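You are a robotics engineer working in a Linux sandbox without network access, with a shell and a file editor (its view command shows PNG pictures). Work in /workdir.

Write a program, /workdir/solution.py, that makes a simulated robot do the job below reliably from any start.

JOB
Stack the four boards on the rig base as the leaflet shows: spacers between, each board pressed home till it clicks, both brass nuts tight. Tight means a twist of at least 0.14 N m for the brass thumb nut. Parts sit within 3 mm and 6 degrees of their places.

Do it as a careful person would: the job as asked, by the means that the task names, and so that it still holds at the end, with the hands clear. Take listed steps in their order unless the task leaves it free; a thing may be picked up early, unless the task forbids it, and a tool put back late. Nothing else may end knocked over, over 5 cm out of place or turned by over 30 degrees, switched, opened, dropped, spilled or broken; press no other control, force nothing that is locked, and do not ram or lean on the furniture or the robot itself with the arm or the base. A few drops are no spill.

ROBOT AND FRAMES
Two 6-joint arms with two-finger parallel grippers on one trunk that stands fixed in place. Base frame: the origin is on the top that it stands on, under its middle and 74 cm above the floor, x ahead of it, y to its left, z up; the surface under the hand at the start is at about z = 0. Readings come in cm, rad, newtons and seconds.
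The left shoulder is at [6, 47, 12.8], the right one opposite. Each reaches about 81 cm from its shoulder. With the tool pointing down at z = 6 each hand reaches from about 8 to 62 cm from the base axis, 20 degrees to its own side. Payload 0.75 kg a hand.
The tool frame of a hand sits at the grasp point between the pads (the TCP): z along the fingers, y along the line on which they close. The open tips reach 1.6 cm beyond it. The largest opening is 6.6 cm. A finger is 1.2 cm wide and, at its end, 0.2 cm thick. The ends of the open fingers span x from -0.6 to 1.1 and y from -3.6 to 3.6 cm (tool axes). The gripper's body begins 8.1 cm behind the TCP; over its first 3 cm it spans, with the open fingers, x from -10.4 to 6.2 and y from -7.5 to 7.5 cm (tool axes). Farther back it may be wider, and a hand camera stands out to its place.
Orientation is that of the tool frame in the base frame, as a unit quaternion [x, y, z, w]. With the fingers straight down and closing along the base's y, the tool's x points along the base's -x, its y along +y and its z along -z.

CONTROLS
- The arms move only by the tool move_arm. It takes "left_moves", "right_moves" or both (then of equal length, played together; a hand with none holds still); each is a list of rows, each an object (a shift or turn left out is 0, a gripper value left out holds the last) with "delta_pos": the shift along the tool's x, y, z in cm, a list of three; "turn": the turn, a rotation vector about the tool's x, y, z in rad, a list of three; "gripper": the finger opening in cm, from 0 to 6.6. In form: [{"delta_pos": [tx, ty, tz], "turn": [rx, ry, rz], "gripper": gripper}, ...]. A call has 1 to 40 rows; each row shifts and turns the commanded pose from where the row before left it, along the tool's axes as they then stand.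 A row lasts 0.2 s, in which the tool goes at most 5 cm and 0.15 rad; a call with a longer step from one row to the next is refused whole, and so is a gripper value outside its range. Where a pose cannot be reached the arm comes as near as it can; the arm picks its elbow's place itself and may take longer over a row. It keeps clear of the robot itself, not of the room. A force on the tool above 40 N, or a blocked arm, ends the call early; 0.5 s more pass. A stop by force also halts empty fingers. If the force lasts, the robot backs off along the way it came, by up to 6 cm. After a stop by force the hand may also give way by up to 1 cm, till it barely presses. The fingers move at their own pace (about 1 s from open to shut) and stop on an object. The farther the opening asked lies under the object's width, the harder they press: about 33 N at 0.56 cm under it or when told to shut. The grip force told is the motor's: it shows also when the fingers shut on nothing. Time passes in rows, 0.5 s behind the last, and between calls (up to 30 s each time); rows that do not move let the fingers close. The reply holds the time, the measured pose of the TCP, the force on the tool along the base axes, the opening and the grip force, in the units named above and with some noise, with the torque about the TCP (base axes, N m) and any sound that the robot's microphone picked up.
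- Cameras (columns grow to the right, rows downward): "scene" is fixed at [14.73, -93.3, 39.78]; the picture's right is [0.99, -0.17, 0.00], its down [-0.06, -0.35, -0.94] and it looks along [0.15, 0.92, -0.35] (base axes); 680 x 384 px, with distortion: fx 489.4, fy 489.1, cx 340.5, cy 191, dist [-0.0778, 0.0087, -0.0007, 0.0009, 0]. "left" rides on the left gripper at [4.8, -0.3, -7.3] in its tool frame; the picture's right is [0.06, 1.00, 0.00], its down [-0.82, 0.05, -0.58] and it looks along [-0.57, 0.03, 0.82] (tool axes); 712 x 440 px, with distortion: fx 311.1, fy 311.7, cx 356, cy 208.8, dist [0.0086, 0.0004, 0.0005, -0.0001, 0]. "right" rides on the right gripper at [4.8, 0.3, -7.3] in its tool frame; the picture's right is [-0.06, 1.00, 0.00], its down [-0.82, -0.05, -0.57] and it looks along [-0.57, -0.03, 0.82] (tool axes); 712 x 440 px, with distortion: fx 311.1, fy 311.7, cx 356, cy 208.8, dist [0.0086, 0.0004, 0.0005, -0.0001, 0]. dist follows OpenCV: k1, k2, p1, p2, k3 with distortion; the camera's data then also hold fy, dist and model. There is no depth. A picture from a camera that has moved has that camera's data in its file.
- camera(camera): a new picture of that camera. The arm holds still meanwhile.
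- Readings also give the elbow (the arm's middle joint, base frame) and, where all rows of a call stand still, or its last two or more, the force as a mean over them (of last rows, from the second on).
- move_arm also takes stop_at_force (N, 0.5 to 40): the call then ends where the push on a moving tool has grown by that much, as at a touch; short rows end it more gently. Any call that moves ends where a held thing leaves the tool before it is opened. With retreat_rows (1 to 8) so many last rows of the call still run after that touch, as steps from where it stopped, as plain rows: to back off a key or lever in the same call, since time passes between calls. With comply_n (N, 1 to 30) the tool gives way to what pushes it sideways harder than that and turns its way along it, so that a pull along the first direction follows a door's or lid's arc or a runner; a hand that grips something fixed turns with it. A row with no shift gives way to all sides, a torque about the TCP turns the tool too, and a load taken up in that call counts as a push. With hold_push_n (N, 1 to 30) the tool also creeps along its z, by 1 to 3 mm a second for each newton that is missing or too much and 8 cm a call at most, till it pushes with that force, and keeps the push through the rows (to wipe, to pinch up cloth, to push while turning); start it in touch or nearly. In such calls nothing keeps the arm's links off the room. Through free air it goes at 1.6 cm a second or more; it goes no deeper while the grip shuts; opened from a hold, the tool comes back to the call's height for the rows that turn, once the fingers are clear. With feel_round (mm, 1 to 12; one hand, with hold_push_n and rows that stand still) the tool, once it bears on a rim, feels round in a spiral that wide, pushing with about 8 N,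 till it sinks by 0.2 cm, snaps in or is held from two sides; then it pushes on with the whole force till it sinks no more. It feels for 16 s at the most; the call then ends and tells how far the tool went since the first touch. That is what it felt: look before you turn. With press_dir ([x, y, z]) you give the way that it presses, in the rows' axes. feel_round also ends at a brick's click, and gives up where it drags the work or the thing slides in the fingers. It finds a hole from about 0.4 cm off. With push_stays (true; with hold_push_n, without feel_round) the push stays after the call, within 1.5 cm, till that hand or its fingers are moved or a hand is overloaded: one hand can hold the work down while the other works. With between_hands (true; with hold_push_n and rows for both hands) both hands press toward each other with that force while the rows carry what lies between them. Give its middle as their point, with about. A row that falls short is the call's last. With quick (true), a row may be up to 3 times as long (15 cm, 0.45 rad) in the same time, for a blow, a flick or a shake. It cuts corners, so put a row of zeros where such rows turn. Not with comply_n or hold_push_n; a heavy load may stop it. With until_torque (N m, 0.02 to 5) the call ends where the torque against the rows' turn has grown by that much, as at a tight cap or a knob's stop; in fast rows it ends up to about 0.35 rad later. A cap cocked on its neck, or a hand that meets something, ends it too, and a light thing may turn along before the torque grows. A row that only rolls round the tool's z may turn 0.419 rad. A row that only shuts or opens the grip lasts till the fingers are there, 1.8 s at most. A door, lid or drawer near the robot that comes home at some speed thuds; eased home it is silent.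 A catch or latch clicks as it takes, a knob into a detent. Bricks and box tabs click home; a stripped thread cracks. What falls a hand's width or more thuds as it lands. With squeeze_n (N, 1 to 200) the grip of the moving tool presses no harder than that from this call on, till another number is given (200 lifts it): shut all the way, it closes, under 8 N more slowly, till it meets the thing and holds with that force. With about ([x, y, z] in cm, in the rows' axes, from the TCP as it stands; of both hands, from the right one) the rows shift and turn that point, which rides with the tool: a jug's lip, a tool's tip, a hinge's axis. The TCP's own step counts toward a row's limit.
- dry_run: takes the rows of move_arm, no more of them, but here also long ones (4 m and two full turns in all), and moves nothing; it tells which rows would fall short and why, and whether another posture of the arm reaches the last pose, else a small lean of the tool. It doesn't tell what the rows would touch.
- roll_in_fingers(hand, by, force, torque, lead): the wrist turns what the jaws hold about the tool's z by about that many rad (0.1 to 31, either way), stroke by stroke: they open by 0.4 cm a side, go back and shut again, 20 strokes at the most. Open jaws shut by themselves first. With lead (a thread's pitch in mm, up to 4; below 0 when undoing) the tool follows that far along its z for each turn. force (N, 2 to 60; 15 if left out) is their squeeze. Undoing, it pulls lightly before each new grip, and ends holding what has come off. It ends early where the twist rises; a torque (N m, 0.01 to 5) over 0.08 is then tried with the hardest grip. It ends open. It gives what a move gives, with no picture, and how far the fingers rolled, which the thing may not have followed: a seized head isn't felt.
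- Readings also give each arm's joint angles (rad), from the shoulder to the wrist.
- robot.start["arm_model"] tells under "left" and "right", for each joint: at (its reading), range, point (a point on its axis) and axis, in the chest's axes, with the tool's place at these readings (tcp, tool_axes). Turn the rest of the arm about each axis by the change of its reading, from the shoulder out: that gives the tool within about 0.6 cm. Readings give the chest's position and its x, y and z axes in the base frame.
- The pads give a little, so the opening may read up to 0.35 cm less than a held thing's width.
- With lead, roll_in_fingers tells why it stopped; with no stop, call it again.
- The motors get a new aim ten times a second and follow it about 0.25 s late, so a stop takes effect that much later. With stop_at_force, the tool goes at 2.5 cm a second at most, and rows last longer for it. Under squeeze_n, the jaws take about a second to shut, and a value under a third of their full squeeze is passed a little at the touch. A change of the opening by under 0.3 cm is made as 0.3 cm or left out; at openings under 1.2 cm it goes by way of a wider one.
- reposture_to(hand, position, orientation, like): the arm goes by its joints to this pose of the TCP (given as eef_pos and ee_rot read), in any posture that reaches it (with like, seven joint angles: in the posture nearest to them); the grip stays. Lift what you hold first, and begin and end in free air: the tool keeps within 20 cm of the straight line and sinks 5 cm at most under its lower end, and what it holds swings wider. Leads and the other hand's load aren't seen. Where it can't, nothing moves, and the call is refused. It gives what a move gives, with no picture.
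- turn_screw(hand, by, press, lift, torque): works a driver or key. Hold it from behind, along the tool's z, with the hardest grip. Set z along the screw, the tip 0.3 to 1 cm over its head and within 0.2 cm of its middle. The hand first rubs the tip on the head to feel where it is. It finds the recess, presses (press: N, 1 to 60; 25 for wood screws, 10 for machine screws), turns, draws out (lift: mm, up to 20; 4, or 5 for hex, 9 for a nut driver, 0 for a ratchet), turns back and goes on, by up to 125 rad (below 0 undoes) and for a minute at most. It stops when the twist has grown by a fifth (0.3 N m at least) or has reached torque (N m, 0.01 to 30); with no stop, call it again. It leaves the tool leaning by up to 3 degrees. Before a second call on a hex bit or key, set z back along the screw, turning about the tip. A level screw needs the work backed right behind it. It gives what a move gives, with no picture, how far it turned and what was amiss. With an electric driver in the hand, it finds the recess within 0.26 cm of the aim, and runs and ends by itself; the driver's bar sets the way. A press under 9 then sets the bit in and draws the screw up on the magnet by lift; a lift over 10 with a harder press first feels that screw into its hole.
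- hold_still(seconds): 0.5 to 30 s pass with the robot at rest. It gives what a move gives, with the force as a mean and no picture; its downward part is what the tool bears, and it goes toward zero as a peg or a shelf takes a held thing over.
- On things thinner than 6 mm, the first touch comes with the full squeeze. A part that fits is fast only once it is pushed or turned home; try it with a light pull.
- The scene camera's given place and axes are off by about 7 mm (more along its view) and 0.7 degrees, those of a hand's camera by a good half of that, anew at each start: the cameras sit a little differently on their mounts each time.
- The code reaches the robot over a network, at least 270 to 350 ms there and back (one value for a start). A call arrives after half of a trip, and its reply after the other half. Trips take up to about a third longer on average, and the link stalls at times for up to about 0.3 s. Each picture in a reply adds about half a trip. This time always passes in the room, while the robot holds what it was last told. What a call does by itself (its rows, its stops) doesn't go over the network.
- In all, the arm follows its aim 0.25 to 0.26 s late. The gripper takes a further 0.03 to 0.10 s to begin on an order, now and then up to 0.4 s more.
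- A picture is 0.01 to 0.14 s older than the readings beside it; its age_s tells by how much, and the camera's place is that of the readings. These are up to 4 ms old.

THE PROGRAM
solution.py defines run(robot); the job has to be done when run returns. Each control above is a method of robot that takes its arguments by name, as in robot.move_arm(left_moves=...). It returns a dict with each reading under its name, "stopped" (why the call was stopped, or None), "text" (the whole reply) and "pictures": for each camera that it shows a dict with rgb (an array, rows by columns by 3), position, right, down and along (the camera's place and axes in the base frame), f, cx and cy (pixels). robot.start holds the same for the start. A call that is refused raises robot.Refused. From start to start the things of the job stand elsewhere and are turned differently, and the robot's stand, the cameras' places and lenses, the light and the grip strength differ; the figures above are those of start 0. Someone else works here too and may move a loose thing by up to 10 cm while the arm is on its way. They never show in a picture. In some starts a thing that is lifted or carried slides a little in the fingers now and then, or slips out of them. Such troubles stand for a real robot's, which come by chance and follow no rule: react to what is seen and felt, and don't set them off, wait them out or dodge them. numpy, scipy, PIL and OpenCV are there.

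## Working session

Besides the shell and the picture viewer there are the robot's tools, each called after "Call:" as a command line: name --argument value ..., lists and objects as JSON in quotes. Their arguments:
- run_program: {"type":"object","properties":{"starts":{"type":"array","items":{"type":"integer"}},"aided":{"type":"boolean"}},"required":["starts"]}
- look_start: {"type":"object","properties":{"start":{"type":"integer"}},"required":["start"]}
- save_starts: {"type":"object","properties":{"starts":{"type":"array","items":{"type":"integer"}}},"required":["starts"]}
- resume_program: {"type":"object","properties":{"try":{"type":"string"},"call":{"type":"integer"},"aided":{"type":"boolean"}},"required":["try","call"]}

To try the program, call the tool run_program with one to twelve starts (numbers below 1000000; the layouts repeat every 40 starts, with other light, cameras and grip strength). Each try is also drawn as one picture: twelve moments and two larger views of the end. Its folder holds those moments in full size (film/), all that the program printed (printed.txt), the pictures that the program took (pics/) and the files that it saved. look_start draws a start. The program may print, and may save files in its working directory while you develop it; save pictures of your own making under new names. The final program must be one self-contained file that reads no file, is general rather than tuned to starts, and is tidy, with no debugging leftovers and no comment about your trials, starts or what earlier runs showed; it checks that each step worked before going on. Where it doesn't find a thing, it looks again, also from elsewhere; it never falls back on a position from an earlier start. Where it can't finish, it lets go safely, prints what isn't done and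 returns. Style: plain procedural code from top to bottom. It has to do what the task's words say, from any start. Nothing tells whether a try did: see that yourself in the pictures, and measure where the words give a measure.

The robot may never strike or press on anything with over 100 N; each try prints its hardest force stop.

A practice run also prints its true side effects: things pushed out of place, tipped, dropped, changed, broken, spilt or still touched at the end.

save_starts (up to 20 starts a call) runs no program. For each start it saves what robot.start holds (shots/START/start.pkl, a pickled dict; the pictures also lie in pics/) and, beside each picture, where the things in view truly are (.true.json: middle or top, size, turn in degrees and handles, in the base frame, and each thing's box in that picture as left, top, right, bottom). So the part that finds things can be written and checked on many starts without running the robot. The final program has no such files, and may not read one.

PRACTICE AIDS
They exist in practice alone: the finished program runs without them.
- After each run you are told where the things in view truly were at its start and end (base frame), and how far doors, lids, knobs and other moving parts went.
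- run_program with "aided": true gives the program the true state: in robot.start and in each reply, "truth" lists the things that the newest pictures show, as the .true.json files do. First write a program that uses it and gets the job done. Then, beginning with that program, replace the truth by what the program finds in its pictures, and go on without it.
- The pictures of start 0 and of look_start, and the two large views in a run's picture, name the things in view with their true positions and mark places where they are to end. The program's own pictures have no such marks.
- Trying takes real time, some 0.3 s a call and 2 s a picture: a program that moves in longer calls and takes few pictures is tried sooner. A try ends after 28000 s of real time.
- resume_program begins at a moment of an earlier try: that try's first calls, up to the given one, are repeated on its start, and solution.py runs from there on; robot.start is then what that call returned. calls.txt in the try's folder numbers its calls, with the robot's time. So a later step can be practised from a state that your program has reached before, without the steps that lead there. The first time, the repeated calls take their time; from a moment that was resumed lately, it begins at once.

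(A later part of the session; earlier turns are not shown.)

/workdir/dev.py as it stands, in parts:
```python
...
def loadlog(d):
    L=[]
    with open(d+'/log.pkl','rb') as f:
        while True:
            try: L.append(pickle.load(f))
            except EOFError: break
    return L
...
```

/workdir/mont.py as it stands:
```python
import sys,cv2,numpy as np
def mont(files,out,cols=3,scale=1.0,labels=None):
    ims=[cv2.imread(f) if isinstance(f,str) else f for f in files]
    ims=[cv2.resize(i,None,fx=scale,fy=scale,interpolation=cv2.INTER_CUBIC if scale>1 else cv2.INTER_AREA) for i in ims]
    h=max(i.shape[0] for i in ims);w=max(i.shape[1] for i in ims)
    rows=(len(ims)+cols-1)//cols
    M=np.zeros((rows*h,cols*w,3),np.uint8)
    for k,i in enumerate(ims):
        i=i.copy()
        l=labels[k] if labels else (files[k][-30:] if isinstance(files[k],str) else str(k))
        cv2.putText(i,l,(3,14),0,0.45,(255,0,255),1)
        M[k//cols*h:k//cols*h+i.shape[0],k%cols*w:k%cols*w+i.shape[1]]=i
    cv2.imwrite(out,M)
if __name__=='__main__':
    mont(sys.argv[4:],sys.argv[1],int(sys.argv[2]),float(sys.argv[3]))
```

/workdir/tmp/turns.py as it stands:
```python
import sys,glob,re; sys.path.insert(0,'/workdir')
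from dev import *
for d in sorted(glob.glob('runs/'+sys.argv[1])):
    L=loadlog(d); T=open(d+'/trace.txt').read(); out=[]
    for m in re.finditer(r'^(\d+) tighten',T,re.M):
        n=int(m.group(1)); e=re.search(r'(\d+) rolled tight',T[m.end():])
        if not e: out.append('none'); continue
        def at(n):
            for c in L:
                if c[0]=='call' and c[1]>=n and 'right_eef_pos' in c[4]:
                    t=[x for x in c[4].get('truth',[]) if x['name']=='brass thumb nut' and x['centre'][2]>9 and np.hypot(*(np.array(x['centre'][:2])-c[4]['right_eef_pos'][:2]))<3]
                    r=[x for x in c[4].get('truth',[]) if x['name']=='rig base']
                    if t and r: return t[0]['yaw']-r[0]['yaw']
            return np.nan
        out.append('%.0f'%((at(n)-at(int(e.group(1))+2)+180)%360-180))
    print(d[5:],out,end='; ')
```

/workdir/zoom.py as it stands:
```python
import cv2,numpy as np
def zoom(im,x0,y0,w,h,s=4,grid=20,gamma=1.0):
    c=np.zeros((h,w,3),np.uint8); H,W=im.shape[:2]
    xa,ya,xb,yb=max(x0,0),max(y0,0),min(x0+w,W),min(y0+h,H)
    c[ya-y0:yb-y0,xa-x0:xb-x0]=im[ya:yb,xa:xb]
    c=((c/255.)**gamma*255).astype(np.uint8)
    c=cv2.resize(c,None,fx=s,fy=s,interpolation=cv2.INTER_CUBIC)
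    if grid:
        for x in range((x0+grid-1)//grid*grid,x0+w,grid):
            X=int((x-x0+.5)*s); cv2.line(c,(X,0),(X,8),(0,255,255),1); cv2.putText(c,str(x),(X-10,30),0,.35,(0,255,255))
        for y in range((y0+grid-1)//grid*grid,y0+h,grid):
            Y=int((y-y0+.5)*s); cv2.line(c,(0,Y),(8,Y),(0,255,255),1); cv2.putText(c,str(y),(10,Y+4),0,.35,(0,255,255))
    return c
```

Call:
run_program --starts '[114,141,183,220,262,303,346,389,431,473,516,557]' --aided true

```text
start 114: the program ran to its end; ended at 936 s after 483 calls; force stops 0; side effects: none; picture: runs/027_start114/film.png
truly, at the start (base frame, cm): nylon spacer middle [23.3, -7.5, 0.8], turned -113.0 degrees; nylon spacer middle [17.8, -0.8, 0.8], turned -62.0 degrees; nylon spacer middle [13.2, -5.9, 0.8], turned 14.0 degrees; green rig board middle [36.3, -35.4, 1.1], turned -89.0 degrees; red rig board middle [29.4, -2.4, 1.1], turned -95.0 degrees; blue rig board middle [26.5, -37.2, 1.1], turned -87.0 degrees; white rig board middle [38.1, 0.5, 1.1], turned -84.0 degrees; brass thumb nut middle [21.6, -12.4, 0.9], turned -110.0 degrees; brass thumb nut middle [22.1, -19.0, 0.9], turned -59.0 degrees; thumb nut middle [23.0, 41.2, 11.4], turned -90.0 degrees; cage lid middle [23.0, 34.0, 11.5], turned -90.0 degrees; processor card middle [23.0, 38.2, 6.6], turned -90.0 degrees; leaflet middle [59.0, 34.0, 13.3], turned -90.0 degrees; card stand middle [22.0, 49.0, 2.2], turned -90.0 degrees; card cage middle [23.0, 34.0, 5.8], turned -90.0 degrees; black cartridge middle [22.0, -62.6, 0.9], turned -84.0 degrees
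truly, at the end (base frame, cm): nylon spacer middle [29.8, -21.0, 2.6], turned 144.0 degrees; nylon spacer middle [29.8, -21.0, 6.0], turned -123.0 degrees; nylon spacer middle [29.8, -21.0, 4.3], turned 179.0 degrees; nylon spacer middle [29.8, -21.0, 7.7], turned -138.0 degrees; green rig board middle [30.5, -16.9, 3.5], turned -91.0 degrees; red rig board middle [30.5, -16.9, 5.2], turned -91.0 degrees; blue rig board middle [30.5, -16.9, 6.9], turned -91.0 degrees; white rig board middle [30.5, -16.9, 8.6], turned -90.0 degrees; brass thumb nut middle [29.9, -12.7, 9.5], turned -108.0 degrees; brass thumb nut middle [29.8, -21.1, 9.5], turned -77.0 degrees; thumb nut middle [23.0, 41.2, 11.4], turned -90.0 degrees; cage lid middle [23.0, 34.0, 11.5], turned -90.0 degrees; processor card middle [23.0, 38.2, 6.6], turned -90.0 degrees; leaflet middle [59.0, 34.0, 13.3], turned -90.0 degrees; rig base middle [30.5, -16.9, 4.8], turned -91.0 degrees; card stand middle [22.0, 49.0, 2.2], turned -90.0 degrees
The four boards are stacked and clicked home, and both nuts are tight.

start 141: the program ran to its end; ended at 543 s after 299 calls; force stops 0; side effects: none; picture: runs/027_start141/film.png
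truly, at the start (base frame, cm): nylon spacer middle [17.8, -24.0, 0.8], turned -114.0 degrees; nylon spacer middle [28.8, -31.7, 0.8], turned 175.0 degrees; nylon spacer middle [28.9, -10.0, 0.8], turned -107.0 degrees; nylon spacer middle [26.4, -26.2, 0.8], turned -58.0 degrees; nylon spacer middle [16.9, -17.2, 0.8], turned -92.0 degrees; nylon spacer middle [17.8, -32.9, 0.8], turned -107.0 degrees; nylon spacer middle [26.0, -1.3, 0.8], turned -97.0 degrees; nylon spacer middle [20.1, -35.8, 0.8], turned -53.0 degrees; green rig board middle [41.1, -37.0, 1.1], turned -86.0 degrees; red rig board middle [35.5, -4.6, 1.1], turned -101.0 degrees; blue rig board middle [32.2, -41.9, 1.1], turned -100.0 degrees; white rig board middle [44.4, -8.2, 1.1], turned -84.0 degrees; brass thumb nut middle [27.3, -20.0, 0.9], turned -78.0 degrees; brass thumb nut middle [22.9, -21.5, 0.9], turned -104.0 degrees; thumb nut middle [28.0, 36.2, 11.4], turned -90.0 degrees; cage lid middle [28.0, 29.0, 11.5], turned -90.0 degrees
truly, at the end (base frame, cm): nylon spacer middle [35.0, -26.1, 7.7], turned -179.0 degrees; nylon spacer middle [34.9, -26.1, 2.6], turned -178.0 degrees; nylon spacer middle [34.9, -17.8, 7.7], turned -162.0 degrees; nylon spacer middle [34.9, -26.1, 4.3], turned -165.0 degrees; nylon spacer middle [34.9, -26.2, 6.0], turned -91.0 degrees; green rig board middle [35.5, -22.0, 3.5], turned -90.0 degrees; red rig board middle [35.5, -22.0, 5.2], turned -90.0 degrees; blue rig board middle [35.5, -22.0, 6.9], turned -90.0 degrees; white rig board middle [41.4, 1.2, 1.1], turned -86.0 degrees; brass thumb nut middle [27.3, -20.0, 0.9], turned -78.0 degrees; brass thumb nut middle [22.9, -21.5, 0.9], turned -104.0 degrees; thumb nut middle [28.0, 36.2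, 11.4], turned -90.0 degrees; cage lid middle [28.0, 29.0, 11.5], turned -90.0 degrees; card stand middle [27.0, 44.0, 2.2], turned -90.0 degrees; rig base middle [35.5, -22.0, 4.8], turned -90.0 degrees; thumb nut middle [28.0, 21.8, 11.4], turned -90.0 degrees
Stopped, because the arm was stopped on its way. Not done: white board, nut on the right rod, nut on the left rod

start 183: the program ran to its end; ended at 1074 s after 551 calls; force stops 0; side effects: none; picture: runs/027_start183/film.png
truly, at the start (base frame, cm): nylon spacer middle [27.6, -11.1, 0.8], turned -93.0 degrees; nylon spacer middle [21.1, -24.8, 0.8], turned -110.0 degrees; nylon spacer middle [18.6, -13.6, 0.8], turned 155.0 degrees; nylon spacer middle [26.6, -36.1, 0.8], turned -143.0 degrees; nylon spacer middle [21.4, -3.8, 0.8], turned -64.0 degrees; nylon spacer middle [17.2, -32.0, 0.8], turned -92.0 degrees; nylon spacer middle [16.3, -7.7, 0.8], turned 146.0 degrees; nylon spacer middle [24.5, -47.6, 0.8], turned -95.0 degrees; green rig board middle [41.7, -35.9, 1.1], turned -100.0 degrees; red rig board middle [33.0, -8.2, 1.1], turned -89.0 degrees; blue rig board middle [32.3, -39.3, 1.1], turned -87.0 degrees; white rig board middle [43.0, -3.2, 1.1], turned -72.0 degrees; brass thumb nut middle [22.7, -17.2, 0.9], turned -94.0 degrees; brass thumb nut middle [25.0, -24.9, 0.9], turned -85.0 degrees; thumb nut middle [28.0, 36.2, 11.4], turned -90.0 degrees; cage lid middle [28.0, 29.0, 11.5], turned -90.0 degrees
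truly, at the end (base frame, cm): nylon spacer middle [34.8, -26.1, 6.0], turned -155.0 degrees; nylon spacer middle [34.8, -26.0, 4.3], turned -91.0 degrees; green rig board middle [35.5, -21.9, 3.5], turned -91.0 degrees; red rig board middle [35.5, -21.9, 5.2], turned -91.0 degrees; blue rig board middle [35.5, -21.9, 6.9], turned -91.0 degrees; white rig board middle [35.5, -21.9, 8.6], turned -91.0 degrees; brass thumb nut middle [34.9, -17.7, 9.5], turned -125.0 degrees; brass thumb nut middle [34.8, -26.1, 9.5], turned -112.0 degrees; thumb nut middle [28.0, 36.2, 11.4], turned -90.0 degrees; cage lid middle [28.0, 29.0, 11.5], turned -90.0 degrees; card stand middle [27.0, 44.0, 2.2], turned -90.0 degrees; rig base middle [35.5, -21.9, 4.8], turned -91.0 degrees; thumb nut middle [28.0, 21.8, 11.4], turned -90.0 degrees; card cage middle [28.0, 29.0, 5.8], turned -90.0 degrees; leaflet middle [64.0, 29.0, 13.3], turned -90.0 degrees; black cartridge middle [27.0, -67.6, 0.9], turned -84.0 degrees
The four boards are stacked and clicked home, and both nuts are tight.

start 220: the program ran to its end; ended at 964 s after 490 calls; force stops 0; side effects: none; picture: runs/027_start220/film.png
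truly, at the start (base frame, cm): nylon spacer middle [33.5, -12.1, 0.8], turned -75.0 degrees; nylon spacer middle [25.0, -30.0, 0.8], turned 91.0 degrees; nylon spacer middle [15.0, -21.0, 0.8], turned -84.0 degrees; nylon spacer middle [17.1, -30.5, 0.8], turned -93.0 degrees; nylon spacer middle [20.9, -7.5, 0.8], turned 151.0 degrees; nylon spacer middle [20.2, -38.0, 0.8], turned -97.0 degrees; nylon spacer middle [27.0, -12.6, 0.8], turned -119.0 degrees; nylon spacer middle [24.0, -43.7, 0.8], turned -108.0 degrees; green rig board middle [41.4, -42.2, 1.1], turned -95.0 degrees; red rig board middle [33.9, -1.4, 1.1], turned -91.0 degrees; blue rig board middle [32.8, -36.7, 1.1], turned -78.0 degrees; white rig board middle [44.5, -0.9, 1.1], turned -71.0 degrees; brass thumb nut middle [24.3, -19.7, 0.9], turned -66.0 degrees; brass thumb nut middle [23.6, -24.8, 0.9], turned -111.0 degrees; cage lid middle [28.0, 29.0, 11.5], turned -90.0 degrees; program card middle [28.0, 27.6, 6.6], turned -90.0 degrees
truly, at the end (base frame, cm): nylon spacer middle [34.0, -25.6, 2.6], turned 41.0 degrees; nylon spacer middle [34.0, -25.6, 4.3], turned 138.0 degrees; green rig board middle [35.1, -21.4, 3.5], turned -96.0 degrees; red rig board middle [35.1, -21.4, 5.2], turned -96.0 degrees; blue rig board middle [35.1, -21.4, 6.9], turned -96.0 degrees; white rig board middle [35.1, -21.4, 8.6], turned -96.0 degrees; brass thumb nut middle [34.0, -25.6, 9.5], turned -95.0 degrees; brass thumb nut middle [34.9, -17.2, 9.5], turned -142.0 degrees; cage lid middle [28.0, 29.0, 11.5], turned -90.0 degrees; program card middle [28.0, 27.6, 6.6], turned -90.0 degrees; rig base middle [35.1, -21.4, 4.8], turned -96.0 degrees; card cage middle [28.0, 29.0, 5.8], turned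 -90.0 degrees; thumb nut middle [28.0, 21.8, 11.4], turned -90.0 degrees; serial card middle [28.0, 24.8, 6.6], turned -90.0 degrees; leaflet middle [64.0, 29.0, 13.3], turned -90.0 degrees; leaflet middle [57.4, -33.3, 13.3], turned -91.0 degrees
The four boards are stacked and clicked home, and both nuts are tight.

start 262: the program ran to its end; ended at 952 s after 497 calls; force stops 0; side effects: none; picture: runs/027_start262/film.png
truly, at the start (base frame, cm): nylon spacer middle [24.0, -12.8, 0.8], turned -103.0 degrees; nylon spacer middle [18.0, -22.9, 0.8], turned -67.0 degrees; nylon spacer middle [25.2, -9.3, 0.8], turned -98.0 degrees; nylon spacer middle [26.4, -32.6, 0.8], turned -92.0 degrees; nylon spacer middle [21.8, -8.2, 0.8], turned -60.0 degrees; nylon spacer middle [19.6, -38.4, 0.8], turned -75.0 degrees; nylon spacer middle [34.3, 3.4, 0.8], turned -66.0 degrees; nylon spacer middle [33.9, -47.7, 0.8], turned -144.0 degrees; green rig board middle [42.2, -40.9, 1.1], turned -110.0 degrees; red rig board middle [34.1, -6.8, 1.1], turned -111.0 degrees; blue rig board middle [32.7, -36.9, 1.1], turned -84.0 degrees; white rig board middle [46.6, -10.8, 1.1], turned -70.0 degrees; brass thumb nut middle [22.8, -19.9, 0.9], turned 180.0 degrees; brass thumb nut middle [26.5, -24.7, 0.9], turned -99.0 degrees; thumb nut middle [28.0, 36.2, 11.4], turned -90.0 degrees; card stand middle [27.0, 44.0, 2.2], turned -90.0 degrees
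truly, at the end (base frame, cm): nylon spacer middle [34.9, -26.2, 4.3], turned -167.0 degrees; nylon spacer middle [34.8, -26.2, 2.6], turned -133.0 degrees; nylon spacer middle [34.9, -26.1, 6.0], turned -105.0 degrees; nylon spacer middle [34.8, -26.1, 7.7], turned -132.0 degrees; green rig board middle [35.5, -22.0, 3.5], turned -90.0 degrees; red rig board middle [35.5, -22.0, 5.2], turned -90.0 degrees; blue rig board middle [35.5, -22.0, 6.9], turned -90.0 degrees; white rig board middle [35.5, -22.0, 8.6], turned -90.0 degrees; brass thumb nut middle [34.9, -26.2, 9.5], turned 134.0 degrees; brass thumb nut middle [34.9, -17.8, 9.5], turned -114.0 degrees; thumb nut middle [28.0, 36.2, 11.4], turned -90.0 degrees; card stand middle [27.0, 44.0, 2.2], turned -90.0 degrees; cage lid middle [28.0, 29.0, 11.5], turned -90.0 degrees; card cage middle [28.0, 29.0, 5.8], turned -90.0 degrees; thumb nut middle [28.0, 21.8, 11.4], turned -90.0 degrees; rig base middle [35.5, -22.0, 4.8], turned -90.0 degrees
The four boards are stacked and clicked home, and both nuts are tight.

start 303: the program ran to its end; ended at 1094 s after 542 calls; force stops 0; side effects: none; picture: runs/027_start303/film.png
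truly, at the start (base frame, cm): nylon spacer middle [27.6, -11.1, 0.8], turned -93.0 degrees; nylon spacer middle [26.6, -36.1, 0.8], turned -143.0 degrees; nylon spacer middle [24.5, -47.6, 0.8], turned -95.0 degrees; green rig board middle [41.7, -35.9, 1.1], turned -100.0 degrees; red rig board middle [33.0, -8.2, 1.1], turned -89.0 degrees; blue rig board middle [32.3, -39.3, 1.1], turned -87.0 degrees; white rig board middle [43.0, -3.2, 1.1], turned -72.0 degrees; brass thumb nut middle [22.7, -17.2, 0.9], turned -94.0 degrees; brass thumb nut middle [25.0, -24.9, 0.9], turned -85.0 degrees; thumb nut middle [28.0, 36.2, 11.4], turned -90.0 degrees; card stand middle [27.0, 44.0, 2.2], turned -90.0 degrees; cage lid middle [28.0, 29.0, 11.5], turned -90.0 degrees; card cage middle [28.0, 29.0, 5.8], turned -90.0 degrees; thumb nut middle [28.0, 21.8, 11.4], turned -90.0 degrees; leaflet middle [64.0, 29.0, 13.3], turned -90.0 degrees; rig base middle [35.5, -22.0, 4.8], turned -90.0 degrees
truly, at the end (base frame, cm): nylon spacer middle [34.8, -25.9, 4.3], turned -91.0 degrees; green rig board middle [35.5, -21.8, 3.5], turned -91.0 degrees; red rig board middle [35.5, -21.8, 5.2], turned -91.0 degrees; blue rig board middle [35.5, -21.8, 6.9], turned -91.0 degrees; white rig board middle [35.5, -21.8, 8.6], turned -91.0 degrees; brass thumb nut middle [34.9, -17.6, 9.5], turned -156.0 degrees; brass thumb nut middle [34.8, -26.0, 9.5], turned -112.0 degrees; thumb nut middle [28.0, 36.2, 11.4], turned -90.0 degrees; card stand middle [27.0, 44.0, 2.2], turned -90.0 degrees; cage lid middle [28.0, 29.0, 11.5], turned -90.0 degrees; card cage middle [28.0, 29.0, 5.8], turned -90.0 degrees; thumb nut middle [28.0, 21.8, 11.4], turned -90.0 degrees; rig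 base middle [35.5, -21.8, 4.8], turned -91.0 degrees; leaflet middle [64.0, 29.0, 13.3], turned -90.0 degrees; black cartridge middle [27.0, -67.6, 0.9], turned -84.0 degrees; red tray middle [28.3, 11.4, 1.3], turned -90.0 degrees
The four boards are stacked and clicked home, and both nuts are tight.

start 346: the program ran to its end; ended at 951 s after 488 calls; force stops 0; side effects: none; picture: runs/027_start346/film.png
truly, at the start (base frame, cm): nylon spacer middle [21.5, -22.9, 0.8], turned -113.0 degrees; nylon spacer middle [18.4, -23.2, 0.8], turned -54.0 degrees; nylon spacer middle [21.2, -19.6, 0.8], turned -102.0 degrees; nylon spacer middle [16.6, -30.2, 0.8], turned -58.0 degrees; nylon spacer middle [29.3, -12.5, 0.8], turned -132.0 degrees; nylon spacer middle [12.4, -30.3, 0.8], turned -120.0 degrees; nylon spacer middle [14.2, -10.6, 0.8], turned -107.0 degrees; nylon spacer middle [20.5, -35.1, 0.8], turned -110.0 degrees; green rig board middle [43.5, -39.4, 1.1], turned -116.0 degrees; red rig board middle [33.6, -4.5, 1.1], turned -99.0 degrees; blue rig board middle [33.8, -38.8, 1.1], turned -92.0 degrees; white rig board middle [44.4, -3.6, 1.1], turned -62.0 degrees; brass thumb nut middle [26.0, -20.9, 0.9], turned -180.0 degrees; brass thumb nut middle [26.9, -25.4, 0.9], turned -100.0 degrees; red tray middle [28.3, 11.4, 1.3], turned -90.0 degrees; thumb nut middle [28.0, 21.8, 11.4], turned -90.0 degrees
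truly, at the end (base frame, cm): nylon spacer middle [34.9, -26.2, 6.0], turned -115.0 degrees; nylon spacer middle [34.9, -26.2, 2.6], turned 140.0 degrees; nylon spacer middle [34.9, -26.2, 7.7], turned 176.0 degrees; nylon spacer middle [34.9, -26.2, 4.3], turned -125.0 degrees; green rig board middle [35.5, -22.0, 3.5], turned -90.0 degrees; red rig board middle [35.5, -22.0, 5.2], turned -90.0 degrees; blue rig board middle [35.5, -22.0, 6.9], turned -90.0 degrees; white rig board middle [35.5, -22.0, 8.6], turned -90.0 degrees; brass thumb nut middle [34.9, -26.2, 9.5], turned 11.0 degrees; brass thumb nut middle [34.9, -17.8, 9.5], turned -125.0 degrees; thumb nut middle [28.0, 36.2, 11.4], turned -90.0 degrees; cage lid middle [28.0, 29.0, 11.5], turned -90.0 degrees; card stand middle [27.0, 44.0, 2.2], turned -90.0 degrees; thumb nut middle [28.0, 21.8, 11.4], turned -90.0 degrees; card cage middle [28.0, 29.0, 5.8], turned -90.0 degrees; rig base middle [35.5, -22.0, 4.8], turned -90.0 degrees
The four boards are stacked and clicked home, and both nuts are tight.

start 389: the program ran to its end; ended at 975 s after 495 calls; force stops 0; side effects: none; picture: runs/027_start389/film.png
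truly, at the start (base frame, cm): nylon spacer middle [17.8, -21.2, 0.8], turned -98.0 degrees; nylon spacer middle [28.2, -21.1, 0.8], turned -91.0 degrees; nylon spacer middle [19.2, -10.6, 0.8], turned -58.0 degrees; nylon spacer middle [20.8, -31.3, 0.8], turned 105.0 degrees; nylon spacer middle [24.1, -9.3, 0.8], turned 34.0 degrees; nylon spacer middle [22.2, -39.9, 0.8], turned -59.0 degrees; nylon spacer middle [25.2, 1.2, 0.8], turned -87.0 degrees; nylon spacer middle [26.9, -47.4, 0.8], turned -80.0 degrees; green rig board middle [41.6, -40.8, 1.1], turned -90.0 degrees; red rig board middle [32.0, -4.9, 1.1], turned -93.0 degrees; blue rig board middle [33.6, -38.9, 1.1], turned -94.0 degrees; white rig board middle [42.0, -6.9, 1.1], turned -91.0 degrees; brass thumb nut middle [20.7, -16.9, 0.9], turned -176.0 degrees; brass thumb nut middle [23.8, -26.3, 0.9], turned -88.0 degrees; thumb nut middle [28.0, 36.2, 11.4], turned -90.0 degrees; cage lid middle [28.0, 29.0, 11.5], turned -90.0 degrees
truly, at the end (base frame, cm): nylon spacer middle [34.9, -26.1, 7.7], turned -167.0 degrees; nylon spacer middle [34.9, -26.1, 6.0], turned 55.0 degrees; nylon spacer middle [34.9, -26.1, 4.3], turned -29.0 degrees; nylon spacer middle [34.9, -26.1, 2.6], turned -83.0 degrees; green rig board middle [35.5, -22.0, 3.5], turned -90.0 degrees; red rig board middle [35.5, -22.0, 5.2], turned -90.0 degrees; blue rig board middle [35.5, -22.0, 6.9], turned -90.0 degrees; white rig board middle [35.5, -22.0, 8.6], turned -90.0 degrees; brass thumb nut middle [35.0, -17.7, 9.5], turned 120.0 degrees; brass thumb nut middle [34.9, -26.1, 9.5], turned -138.0 degrees; thumb nut middle [28.0, 36.2, 11.4], turned -90.0 degrees; cage lid middle [28.0, 29.0, 11.5], turned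 -90.0 degrees; card stand middle [27.0, 44.0, 2.2], turned -90.0 degrees; rig base middle [35.5, -22.0, 4.8], turned -90.0 degrees; card cage middle [28.0, 29.0, 5.8], turned -90.0 degrees; thumb nut middle [28.0, 21.8, 11.4], turned -90.0 degrees
The four boards are stacked and clicked home, and both nuts are tight.

start 431: the program ran to its end; ended at 389 s after 207 calls; force stops 0; side effects: none; picture: runs/027_start431/film.png
truly, at the start (base frame, cm): nylon spacer middle [14.2, -25.1, 0.8], turned -122.0 degrees; nylon spacer middle [26.6, -31.7, 0.8], turned -19.0 degrees; nylon spacer middle [16.9, -11.3, 0.8], turned -97.0 degrees; nylon spacer middle [21.2, -27.4, 0.8], turned 166.0 degrees; nylon spacer middle [14.5, -6.6, 0.8], turned -108.0 degrees; nylon spacer middle [17.8, -38.3, 0.8], turned 119.0 degrees; nylon spacer middle [14.0, -13.3, 0.8], turned -102.0 degrees; nylon spacer middle [21.8, -45.9, 0.8], turned -116.0 degrees; green rig board middle [36.9, -37.4, 1.1], turned -77.0 degrees; red rig board middle [27.8, -5.0, 1.1], turned -97.0 degrees; blue rig board middle [27.5, -40.4, 1.1], turned -93.0 degrees; white rig board middle [39.7, -1.9, 1.1], turned -77.0 degrees; brass thumb nut middle [16.2, -19.3, 0.9], turned -99.0 degrees; brass thumb nut middle [20.8, -23.1, 0.9], turned 171.0 degrees; thumb nut middle [23.0, 36.2, 11.4], turned -90.0 degrees; cage lid middle [23.0, 29.0, 11.5], turned -90.0 degrees
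truly, at the end (base frame, cm): nylon spacer middle [14.2, -25.1, 0.8], turned -122.0 degrees; nylon spacer middle [21.2, -27.4, 0.8], turned 166.0 degrees; nylon spacer middle [14.5, -6.6, 0.8], turned -108.0 degrees; nylon spacer middle [30.0, -26.2, 4.3], turned 91.0 degrees; nylon spacer middle [14.0, -13.3, 0.8], turned -102.0 degrees; nylon spacer middle [30.0, -26.2, 2.6], turned -126.0 degrees; green rig board middle [30.5, -22.0, 3.5], turned -90.0 degrees; red rig board middle [30.6, -21.9, 5.1], turned -90.0 degrees; blue rig board middle [27.5, -40.4, 1.1], turned -93.0 degrees; white rig board middle [39.7, -1.9, 1.1], turned -77.0 degrees; brass thumb nut middle [16.2, -19.3, 0.9], turned -99.0 degrees; brass thumb nut middle [20.8, -23.1, 0.9], turned 171.0 degrees; thumb nut middle [23.0, 36.2, 11.4], turned -90.0 degrees; cage lid middle [23.0, 29.0, 11.5], turned -90.0 degrees; rig base middle [30.5, -22.0, 4.8], turned -90.0 degrees; card stand middle [22.0, 44.0, 2.2], turned -90.0 degrees
Stopped, because the red board did not click. Not done: red board, spacer on the right rod, spacer on the left rod, blue board, spacer on the right rod, spacer on the left rod, white board, nut on the right rod, nut on the left rod

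start 473: the program ran to its end; ended at 953 s after 488 calls; force stops 0; side effects: none; picture: runs/027_start473/film.png
truly, at the start (base frame, cm): nylon spacer middle [17.9, -23.0, 0.8], turned -70.0 degrees; nylon spacer middle [21.9, -32.2, 0.8], turned -93.0 degrees; nylon spacer middle [24.9, -12.9, 0.8], turned -76.0 degrees; nylon spacer middle [26.3, -27.4, 0.8], turned -119.0 degrees; nylon spacer middle [25.9, -5.1, 0.8], turned -154.0 degrees; nylon spacer middle [32.5, -45.5, 0.8], turned -98.0 degrees; nylon spacer middle [18.8, -3.1, 0.8], turned -123.0 degrees; green rig board middle [42.9, -38.3, 1.1], turned -119.0 degrees; red rig board middle [33.3, -6.0, 1.1], turned -93.0 degrees; blue rig board middle [33.5, -37.9, 1.1], turned -92.0 degrees; white rig board middle [41.4, -0.5, 1.1], turned -92.0 degrees; brass thumb nut middle [26.0, -21.3, 0.9], turned 58.0 degrees; brass thumb nut middle [22.1, -26.5, 0.9], turned -75.0 degrees; red tray middle [28.3, 11.4, 1.3], turned -90.0 degrees; thumb nut middle [28.0, 21.8, 11.4], turned -90.0 degrees; serial card middle [28.0, 24.8, 6.6], turned -90.0 degrees
truly, at the end (base frame, cm): nylon spacer middle [34.9, -17.6, 6.0], turned -135.0 degrees; nylon spacer middle [35.0, -17.6, 4.3], turned -136.0 degrees; nylon spacer middle [34.9, -26.1, 4.3], turned -151.0 degrees; nylon spacer middle [34.9, -17.7, 2.6], turned 131.0 degrees; nylon spacer middle [35.0, -17.7, 7.7], turned -170.0 degrees; green rig board middle [35.5, -21.9, 3.5], turned -90.0 degrees; red rig board middle [35.5, -21.9, 5.2], turned -90.0 degrees; blue rig board middle [35.5, -21.9, 6.9], turned -90.0 degrees; white rig board middle [35.5, -21.9, 8.6], turned -90.0 degrees; brass thumb nut middle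 [34.9, -26.1, 9.5], turned 45.0 degrees; brass thumb nut middle [35.0, -17.7, 9.5], turned -136.0 degrees; cage lid middle [28.0, 29.0, 11.5], turned -90.0 degrees; processor card middle [28.0, 33.2, 6.6], turned -90.0 degrees; new card middle [28.0, 30.4, 6.6], turned -90.0 degrees; program card middle [28.0, 27.6, 6.6], turned -90.0 degrees; thumb nut middle [28.0, 21.8, 11.4], turned -90.0 degrees
The four boards are stacked and clicked home, and both nuts are tight.

start 516: the program ran to its end; ended at 997 s after 526 calls; force stops 0; side effects: none; picture: runs/027_start516/film.png
truly, at the start (base frame, cm): nylon spacer middle [17.2, -10.6, 0.8], turned -54.0 degrees; nylon spacer middle [16.2, -29.0, 0.8], turned -82.0 degrees; nylon spacer middle [12.7, -11.7, 0.8], turned -111.0 degrees; nylon spacer middle [12.8, -31.0, 0.8], turned -65.0 degrees; nylon spacer middle [21.6, -4.6, 0.8], turned -142.0 degrees; nylon spacer middle [18.8, -32.6, 0.8], turned -111.0 degrees; nylon spacer middle [14.2, -5.9, 0.8], turned -133.0 degrees; nylon spacer middle [22.2, -32.0, 0.8], turned -100.0 degrees; green rig board middle [37.0, -39.5, 1.1], turned -83.0 degrees; red rig board middle [27.9, -3.8, 1.1], turned -90.0 degrees; blue rig board middle [28.4, -36.1, 1.1], turned -97.0 degrees; white rig board middle [36.2, -4.8, 1.1], turned -87.0 degrees; brass thumb nut middle [14.9, -23.9, 0.9], turned 137.0 degrees; brass thumb nut middle [20.9, -18.6, 0.9], turned -33.0 degrees; thumb nut middle [23.0, 36.2, 11.4], turned -90.0 degrees; processor card middle [23.0, 33.2, 6.6], turned -90.0 degrees
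truly, at the end (base frame, cm): nylon spacer middle [29.9, -26.1, 6.0], turned -140.0 degrees; nylon spacer middle [29.9, -26.1, 2.6], turned 141.0 degrees; nylon spacer middle [29.9, -26.1, 7.7], turned 145.0 degrees; nylon spacer middle [29.9, -26.1, 4.3], turned -146.0 degrees; green rig board middle [30.5, -21.9, 3.5], turned -91.0 degrees; red rig board middle [30.5, -21.9, 5.2], turned -91.0 degrees; blue rig board middle [30.5, -21.9, 6.9], turned -91.0 degrees; white rig board middle [30.5, -21.9, 8.6], turned -91.0 degrees; brass thumb nut middle [29.9, -26.1, 9.5], turned 52.0 degrees; brass thumb nut middle [30.0, -17.7, 9.5], turned -45.0 degrees; thumb nut middle [23.0, 36.2, 11.4], turned -90.0 degrees; processor card middle [23.0, 33.2, 6.6], turned -90.0 degrees; rig base middle [30.5, -21.9, 4.8], turned -91.0 degrees; cage lid middle [23.0, 29.0, 11.5], turned -90.0 degrees; new card middle [23.0, 30.4, 6.6], turned -90.0 degrees; card stand middle [22.0, 44.0, 2.2], turned -90.0 degrees
The four boards are stacked and clicked home, and both nuts are tight.

start 557: the program ran to its end; ended at 996 s after 520 calls; force stops 0; side effects: none; picture: runs/027_start557/film.png
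truly, at the start (base frame, cm): nylon spacer middle [30.9, -8.3, 0.8], turned -74.0 degrees; nylon spacer middle [27.8, -26.3, 0.8], turned -98.0 degrees; nylon spacer middle [23.2, -12.8, 0.8], turned -101.0 degrees; nylon spacer middle [15.0, -23.4, 0.8], turned -123.0 degrees; nylon spacer middle [22.4, -6.7, 0.8], turned -69.0 degrees; nylon spacer middle [19.2, -40.9, 0.8], turned 42.0 degrees; nylon spacer middle [16.2, -9.6, 0.8], turned -118.0 degrees; nylon spacer middle [24.6, -43.8, 0.8], turned -102.0 degrees; green rig board middle [43.5, -38.7, 1.1], turned -58.0 degrees; red rig board middle [37.3, -2.4, 1.1], turned -78.0 degrees; blue rig board middle [33.4, -40.5, 1.1], turned -94.0 degrees; white rig board middle [47.3, -15.5, 1.1], turned -90.0 degrees; brass thumb nut middle [27.3, -19.8, 0.9], turned -88.0 degrees; brass thumb nut middle [21.8, -19.4, 0.9], turned -11.0 degrees; thumb nut middle [28.0, 36.2, 11.4], turned -90.0 degrees; cage lid middle [28.0, 29.0, 11.5], turned -90.0 degrees
truly, at the end (base frame, cm): nylon spacer middle [34.8, -26.1, 2.6], turned -134.0 degrees; nylon spacer middle [34.8, -26.1, 4.3], turned -108.0 degrees; nylon spacer middle [34.9, -26.1, 6.0], turned 168.0 degrees; nylon spacer middle [34.8, -26.1, 7.7], turned -138.0 degrees; green rig board middle [35.5, -21.9, 3.5], turned -90.0 degrees; red rig board middle [35.5, -21.9, 5.2], turned -90.0 degrees; blue rig board middle [35.5, -21.9, 6.9], turned -91.0 degrees; white rig board middle [35.5, -21.9, 8.6], turned -91.0 degrees; brass thumb nut middle [34.9, -17.7, 9.5], turned -89.0 degrees; brass thumb nut middle [34.8, -26.1, 9.5], turned -72.0 degrees; thumb nut middle [28.0, 36.2, 11.4], turned -90.0 degrees; cage lid middle [28.0, 29.0, 11.5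], turned -90.0 degrees; card stand middle [27.0, 44.0, 2.2], turned -90.0 degrees; rig base middle [35.5, -21.9, 4.8], turned -90.0 degrees; card cage middle [28.0, 29.0, 5.8], turned -90.0 degrees; thumb nut middle [28.0, 21.8, 11.4], turned -90.0 degrees
The four boards are stacked and clicked home, and both nuts are tight.
```

```bash
cd /workdir; tail -12 runs/027_start141/trace.txt | cut -c1-170; grep -A60 "put_on red" runs/027_start431/trace.txt | cut -c1-150; python3 tmp/stat.py '027*' | cut -c1-600; python3 tmp/turns.py '027*'
```

```text
254 put_on spacer 1 t 457.4
   256 round 0.88 35 [-0.05 -0.01  0.  ]
   263 load 0.72 23 [-0.7 -0.2  0.2 -0.1 -2.  -0. ]
   263 rig [(0.98, 108), (0.98, 108), (0.97, 61), (0.97, 61)] [-0.1  0.2  0.1  0.  -0.   0. ]
   265 aligned [ 0.5  0.4  0.6 -0.1  0.2  0. ] F [1.8, 0.9, 3.3] Tz -0.01
   266 down [ 0.6  0.3  5.5  0.1  0.  -0.1] F [-0.1, 1.8, 2.9] Tz -0.1
   267 seated [ 0.2  0.2 -1.   0.2  0.1 -0.1] F [1.1, 0.5, 3.7] Tz 0.03
   271 rig [(0.97, 83), (0.97, 83), (0.94, 62), (0.95, 63)] [-0.2 -0.2 -0.2  0.  -0.  -0. ]
   271 spacer 12
271 put_on white 0 t 485.9
   273 MISSED white F [0.9, 1.0, 2.7] Tz -0.06
end 299
146 put_on red 0 t 269.6
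   155 load 0.78 70 [-1.1 -0.3  0.6  0.5 -0.2  0.1]
   155 rig [(0.75, 82), (0.75, 82), (0.89, 57), (0.89, 57)] [-0.   0.1 -0.2 -0.  -0.   0.1]
   157 load 0.88 79 [-0.  -0.1 -0.1  0.1  0.3  0.2]
   159 aligned [0.6 0.2 0.2 0.2 0.  0. ] F [0.3, 1.1, 3.4] Tz -0.1
   160 down [ 0.8 -0.7  6.3 -0.2 -0.1 -0.2] F [-0.2, 1.7, 3.0] Tz -0.11
   161 load 0.86 77 [-0.  0.  0. -0. -0. -0.]
   162 seated [ 0.2 -1.1 -5.1 -0.3  0.1  0.4] F [-0.8, 1.8, 5.4] Tz 0.11
   166 board 0.91 72 [-0.3  0.3 -0.  -0.  -0.2  0.1]
   170 pressed 15 0 0 [-1.  -0.1 -4.1 -0.4  0.5  0.1] F [-1.4, -2.9, 15.7] Tz 0.04
   171 pressed 18 0 0 [-1.  -0.1 -4.1 -0.4  0.5  0.1] F [-2.0, -2.5, 19.2] Tz 0.0
   172 pressed 21 0 0 [-1.  -0.1 -4.  -0.5  0.6  0.1] F [-3.2, -3.1, 21.9] Tz 0.06
   173 pressed 24 0 0 [-1.  -0.1 -4.  -0.5  0.6  0.1] F [-2.8, -4.0, 25.8] Tz -0.01
   174 pressed 27 0 0 [-1.1 -0.2 -3.9 -0.5  0.7  0.1] F [-4.7, -4.6, 29.6] Tz 0.03
   178 rig [(0.99, 110), (0.98, 109), (1.0, 40), (1.0, 40)] [-0.1  0.2 -0.5  0.   0.   0. ]
   178 rig [(0.98, 110), (0.98, 110), (1.0, 42), (1.0, 42)] [-0.1  0.2 -0.5  0.   0.   0. ]
   178 rig [(0.0, 0), (0.0, 0), (0.0, 0), (0.0, 0)] [ 72.4 165.1   0.    0.    0.   14.7]
   183 pressed 15 0 0 [-1.3 -0.3 -4.2 -1.3  1.1  0.1] F [-4.4, -4.2, 14.8] Tz -0.06
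   184 pressed 18 0 0 [-1.3 -0.3 -4.1 -1.3  1.1  0.1] F [-5.7, -4.5, 18.9] Tz -0.06
   185 pressed 21 0 0 [-1.4 -0.3 -4.1 -1.3  1.1  0.1] F [-5.2, -4.6, 22.4] Tz -0.05
   186 pressed 24 0 0 [-1.4 -0.4 -4.  -1.3  1.2  0.1] F [-6.2, -5.1, 25.1] Tz -0.04
   187 pressed 27 0 0 [-1.5 -0.4 -4.  -1.3  1.2  0.1] F [-7.0, -5.1, 29.7] Tz -0.06
   188 pressed 30 0 0 [-1.6 -0.4 -3.9 -1.3  1.3  0.1] F [-7.8, -7.1, 32.5] Tz -0.08
   192 rig [(0.97, 111), (0.97, 111), (0.98, 44), (0.98, 44)] [ 0.  -0.  -0.7  0.   0.   0. ]
   192 rig [(0.95, 106), (0.95, 106), (0.94, 48), (0.94, 48)] [ 0.  -0.1 -0.8  0.   0.   0.1]
   192 rig [(0.0, 0), (0.0, 0), (0.0, 0), (0.0, 0)] [ 71.2 166.7   0.    0.    0.   14.7]
   196 pressed 15 0 0 [ 0.6 -0.4 -4.5 -0.5  0.   0.2] F [-4.5, -5.1, 15.0] Tz -0.01
   197 pressed 18 0 0 [ 0.6 -0.5 -4.5 -0.5  0.   0.2] F [-3.7, -4.7, 17.2] Tz -0.04
   198 pressed 21 0 0 [ 0.6 -0.5 -4.4 -0.5  0.   0.2] F [-4.2, -5.5, 21.7] Tz 0.0
   199 pressed 24 0 0 [ 0.5 -0.5 -4.4 -0.7  0.2  0.2] F [-5.1, -5.4, 26.4] Tz -0.03
   200 pressed 27 0 0 [ 0.5 -0.5 -4.3 -0.7  0.2  0.2] F [-5.4, -5.7, 27.8] Tz -0.06
   201 pressed 30 0 0 [ 0.4 -0.6 -4.3 -0.7  0.2  0.2] F [-6.2, -7.3, 32.0] Tz -0.05
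   205 rig [(1.0, 117), (1.0, 117), (1.0, 45), (1.0, 45)] [ 0.3 -0.  -0.9  0.   0.  -0. ]
   205 rig [(1.0, 117), (1.0, 117), (1.0, 45), (1.0, 45)] [ 0.3 -0.  -1.   0.   0.  -0. ]
   205 rig [(0.0, 0), (0.0, 0), (0.0, 0), (0.0, 0)] [ 72.  165.    0.    0.    0.   14.6]
end 207
027_start114 []
027_start141 ['88:None stopped in row 1 (right hand): the force on the', '88:felt:board', '223:felt:board', '273:MISSED:board']
027_start183 ['171:felt:board', '336:PUT:nut', '436:stand_up:nut']
027_start220 ['296:felt:board']
027_start262 []
027_start303 ['128:None stopped in row 1 (right hand): the force on the', '164:felt:board', '220:MISSED:board']
027_start346 []
027_start389 ['210:MISSED:board']
027_start431 []
027_start473 []
027_start516 ['54:round 0.00', '54:MISSED:spacer', '92:felt:board', '230:felt:board']
027_start557 ['230:felt:board', '310:felt:board']
[(('board', 'aligned'), 45), (('board', 'felt'), 9), (('board', 'n'), 46), (('nut', 'PUT'), 1), (('nut', 'aligned'), 21), (('nut', 'felt'), 2), (('nut', 'n'), 20), (('nut', 'stand_up'), 1), (('press', '15', '0', '0'), 9), (('press', '15', '0', '1'), 38), (('press', '18', '0', '0'), 4), (('press', '18', '0', '1'), 5), (('press', '21', '0', '0'), 3), (('press', '21', '0', '1'), 1), (('press', '24', '0', '0'), 3), (('press', '27', '0', '0'), 3), (('press', '30', '0', '0'), 2), (('spacer', 'aligned'), 92), (('spacer', 'felt'), 3), (('spacer', 'further'), 1), (('spacer', 'n'), 92)]
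{'spacer': array([0.7, 1.3, 1.8]), 'board': array([0.8, 1.2, 1.6]), 'nut': array([0.7, 1.3, 1.5])}
027_start114 ['15', '0']; 027_start141 []; 027_start183 ['-1', '-1']; 027_start220 ['0', '0']; 027_start262 ['0', '15']; 027_start303 ['0', '1']; 027_start346 ['15', '15']; 027_start389 ['10', '0']; 027_start431 []; 027_start473 ['0', '0']; 027_start516 ['15', '-1']; 027_start557 ['0', '0']; 
```

```bash
cd /workdir && grep -n "snap\|put_on\|pressed" runs/027_start431/trace.txt | head -14 | cut -c1-120; python3 - <<'E'
import sys; sys.path.insert(0,'/workdir')
from dev import *
for d,ns in (('runs/027_start431',range(158,208)),):
    last=None
    for e in loadlog(d):
        if e[0]=='call' and e[1] in ns:
            t=[(t['name'][:3],t['centre'],t['yaw'],t.get('tilt')) for t in e[4].get('truth',[]) if t['name'] in('red rig board','green rig board','rig base') or 'spacer' in t['name'] and t['centre'][2]>2]
            if t!=last or e[4].get('heard'): print(e[1],e[2],e[4].get('heard'),t)
            last=t
E
```

```text
14:43 put_on spacer -1 t 97.3
23:63 put_on spacer 1 t 129.1
32:80 put_on green 0 t 157.9
41:  ! 105 move_arm snap  0.0
42:   105 pressed 15 0 1 [-0.6 -0.  -5.4 -0.5  0.  -0.1] F [-5.6, -3.4, 15.1] Tz -0.05
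43:107 put_on spacer -1 t 206.4
52:128 put_on spacer 1 t 239.3
61:146 put_on red 0 t 269.6
70:   170 pressed 15 0 0 [-1.  -0.1 -4.1 -0.4  0.5  0.1] F [-1.4, -2.9, 15.7] Tz 0.04
71:   171 pressed 18 0 0 [-1.  -0.1 -4.1 -0.4  0.5  0.1] F [-2.0, -2.5, 19.2] Tz 0.0
72:   172 pressed 21 0 0 [-1.  -0.1 -4.  -0.5  0.6  0.1] F [-3.2, -3.1, 21.9] Tz 0.06
73:   173 pressed 24 0 0 [-1.  -0.1 -4.  -0.5  0.6  0.1] F [-2.8, -4.0, 25.8] Tz -0.01
74:   174 pressed 27 0 0 [-1.1 -0.2 -3.9 -0.5  0.7  0.1] F [-4.7, -4.6, 29.6] Tz 0.03
78:   183 pressed 15 0 0 [-1.3 -0.3 -4.2 -1.3  1.1  0.1] F [-4.4, -4.2, 14.8] Tz -0.06
158 move_arm None [('nyl', [29.9, -17.8, 2.6], -82.0, 0), ('nyl', [29.9, -17.8, 4.3], -173.0, 0), ('nyl', [29.9, -26.2, 4.3], 91.0, 0), ('nyl', [29.9, -26.2, 2.6], -126.0, 0), ('gre', [30.5, -22.0, 3.5], -90.0, 0), ('red', [30.5, -22.1, 10.4], -90.0, 1), ('rig', [30.5, -22.0, 4.8], -90.0, 0)]
159 move_arm None [('nyl', [29.9, -17.8, 2.6], -82.0, 0), ('nyl', [29.9, -17.8, 4.3], -173.0, 0), ('nyl', [29.9, -26.2, 4.3], 91.0, 0), ('nyl', [29.9, -26.2, 2.6], -126.0, 0), ('gre', [30.5, -22.0, 3.5], -90.0, 0), ('red', [30.6, -22.2, 10.0], -90.0, 1), ('rig', [30.5, -22.0, 4.8], -90.0, 0)]
160 move_arm None [('nyl', [29.9, -17.8, 2.6], -82.0, 0), ('nyl', [29.9, -17.8, 4.3], -173.0, 0), ('nyl', [29.9, -26.2, 4.3], 91.0, 0), ('nyl', [29.9, -26.2, 2.6], -126.0, 0), ('gre', [30.5, -22.0, 3.5], -90.0, 0), ('red', [30.5, -22.1, 9.0], -90.0, 1), ('rig', [30.5, -22.0, 4.8], -90.0, 0)]
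162 move_arm None [('nyl', [29.9, -17.8, 2.6], -82.0, 0), ('nyl', [29.9, -17.8, 4.3], -173.0, 0), ('nyl', [29.9, -26.2, 4.3], 91.0, 0), ('nyl', [29.9, -26.2, 2.6], -126.0, 0), ('gre', [30.5, -22.0, 3.5], -90.0, 0), ('red', [30.5, -22.1, 5.6], -90.0, 1), ('rig', [30.5, -22.0, 4.8], -90.0, 0)]
163 move_arm None [('nyl', [29.9, -17.8, 2.6], -82.0, 0), ('nyl', [29.9, -17.8, 4.3], -173.0, 0), ('nyl', [29.9, -26.2, 4.3], 91.0, 0), ('nyl', [29.9, -26.2, 2.6], -126.0, 0), ('gre', [30.5, -22.0, 3.5], -90.0, 0), ('red', [30.5, -22.0, 5.3], -90.0, 0), ('rig', [30.5, -22.0, 4.8], -90.0, 0)]
170 move_arm None [('nyl', [29.9, -17.8, 2.6], -82.0, 0), ('nyl', [29.9, -17.8, 4.3], -174.0, 3), ('nyl', [29.9, -26.2, 4.3], 91.0, 3), ('nyl', [29.9, -26.2, 2.6], -126.0, 0), ('gre', [30.5, -22.0, 3.5], -90.0, 0), ('red', [30.6, -22.0, 5.2], -90.0, 6), ('rig', [30.5, -22.0, 4.8], -90.0, 0)]
171 move_arm None [('nyl', [29.9, -17.8, 2.6], -82.0, 0), ('nyl', [29.9, -17.8, 4.3], -173.0, 2), ('nyl', [29.9, -26.2, 4.3], 91.0, 3), ('nyl', [29.9, -26.2, 2.6], -126.0, 0), ('gre', [30.5, -22.0, 3.5], -90.0, 0), ('red', [30.6, -22.0, 5.2], -90.0, 6), ('rig', [30.5, -22.0, 4.8], -90.0, 0)]
173 move_arm None [('nyl', [29.9, -17.8, 2.6], -82.0, 0), ('nyl', [29.8, -17.8, 4.3], -174.0, 2), ('nyl', [29.9, -26.2, 4.3], 91.0, 3), ('nyl', [29.9, -26.2, 2.6], -126.0, 0), ('gre', [30.5, -22.0, 3.5], -90.0, 0), ('red', [30.6, -22.0, 5.2], -90.0, 6), ('rig', [30.5, -22.0, 4.8], -90.0, 0)]
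174 move_arm None [('nyl', [29.9, -17.8, 2.6], -82.0, 0), ('nyl', [29.8, -17.8, 4.3], -174.0, 1), ('nyl', [29.9, -26.2, 4.3], 91.0, 3), ('nyl', [29.9, -26.2, 2.6], -126.0, 0), ('gre', [30.5, -22.0, 3.5], -90.0, 0), ('red', [30.6, -22.0, 5.1], -90.0, 6), ('rig', [30.5, -22.0, 4.8], -90.0, 0)]
175 move_arm None [('nyl', [29.9, -17.8, 2.6], -82.0, 0), ('nyl', [29.8, -17.8, 4.3], -174.0, 1), ('nyl', [29.9, -26.2, 4.3], 91.0, 3), ('nyl', [29.9, -26.2, 2.6], -126.0, 0), ('gre', [30.5, -22.0, 3.5], -90.0, 0), ('red', [30.6, -22.0, 5.1], -90.0, 5), ('rig', [30.5, -22.0, 4.8], -90.0, 0)]
183 move_arm None [('nyl', [29.9, -17.8, 2.6], -82.0, 0), ('nyl', [29.8, -17.8, 4.3], -174.0, 1), ('nyl', [29.9, -26.2, 4.3], 91.0, 3), ('nyl', [29.9, -26.2, 2.6], -126.0, 0), ('gre', [30.5, -22.0, 3.5], -90.0, 0), ('red', [30.6, -22.0, 5.2], -90.0, 6), ('rig', [30.5, -22.0, 4.8], -90.0, 0)]
185 move_arm None [('nyl', [29.9, -17.8, 2.6], -82.0, 0), ('nyl', [29.8, -17.8, 4.3], -174.0, 0), ('nyl', [29.9, -26.2, 4.3], 91.0, 3), ('nyl', [29.9, -26.2, 2.6], -126.0, 0), ('gre', [30.5, -22.0, 3.5], -90.0, 0), ('red', [30.6, -22.0, 5.1], -90.0, 6), ('rig', [30.5, -22.0, 4.8], -90.0, 0)]
188 move_arm None [('nyl', [29.9, -17.8, 2.6], -82.0, 0), ('nyl', [29.8, -17.8, 4.3], -173.0, 0), ('nyl', [29.9, -26.2, 4.3], 91.0, 3), ('nyl', [29.9, -26.2, 2.6], -126.0, 0), ('gre', [30.5, -22.0, 3.5], -90.0, 0), ('red', [30.6, -22.0, 5.1], -90.0, 6), ('rig', [30.5, -22.0, 4.8], -90.0, 0)]
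196 move_arm None [('nyl', [29.9, -17.8, 2.6], -82.0, 0), ('nyl', [29.8, -17.8, 4.3], -173.0, 0), ('nyl', [29.9, -26.2, 4.3], 91.0, 3), ('nyl', [30.0, -26.2, 2.6], -126.0, 0), ('gre', [30.5, -22.0, 3.5], -90.0, 0), ('red', [30.6, -22.0, 5.1], -90.0, 6), ('rig', [30.5, -22.0, 4.8], -90.0, 0)]
200 move_arm None [('nyl', [29.9, -17.8, 2.6], -82.0, 0), ('nyl', [29.8, -17.8, 4.3], -173.0, 0), ('nyl', [30.0, -26.2, 4.3], 91.0, 3), ('nyl', [30.0, -26.2, 2.6], -126.0, 0), ('gre', [30.5, -22.0, 3.5], -90.0, 0), ('red', [30.6, -21.9, 5.1], -90.0, 6), ('rig', [30.5, -22.0, 4.8], -90.0, 0)]
202 move_arm None [('nyl', [29.9, -17.8, 2.6], -82.0, 0), ('nyl', [29.8, -17.8, 4.3], -173.0, 0), ('nyl', [30.0, -26.2, 4.3], 91.0, 3), ('nyl', [30.0, -26.2, 2.6], -126.0, 0), ('gre', [30.5, -22.0, 3.5], -90.0, 0), ('red', [30.6, -21.9, 5.1], -90.0, 5), ('rig', [30.5, -22.0, 4.8], -90.0, 0)]
206 move_arm None [('nyl', [29.9, -17.8, 2.6], -82.0, 0), ('nyl', [29.8, -17.8, 4.3], -173.0, 0), ('nyl', [30.0, -26.2, 4.3], 91.0, 3), ('nyl', [30.0, -26.2, 2.6], -126.0, 0), ('gre', [30.5, -22.0, 3.5], -90.0, 0), ('red', [30.6, -21.9, 5.1], -90.0, 5)]
```

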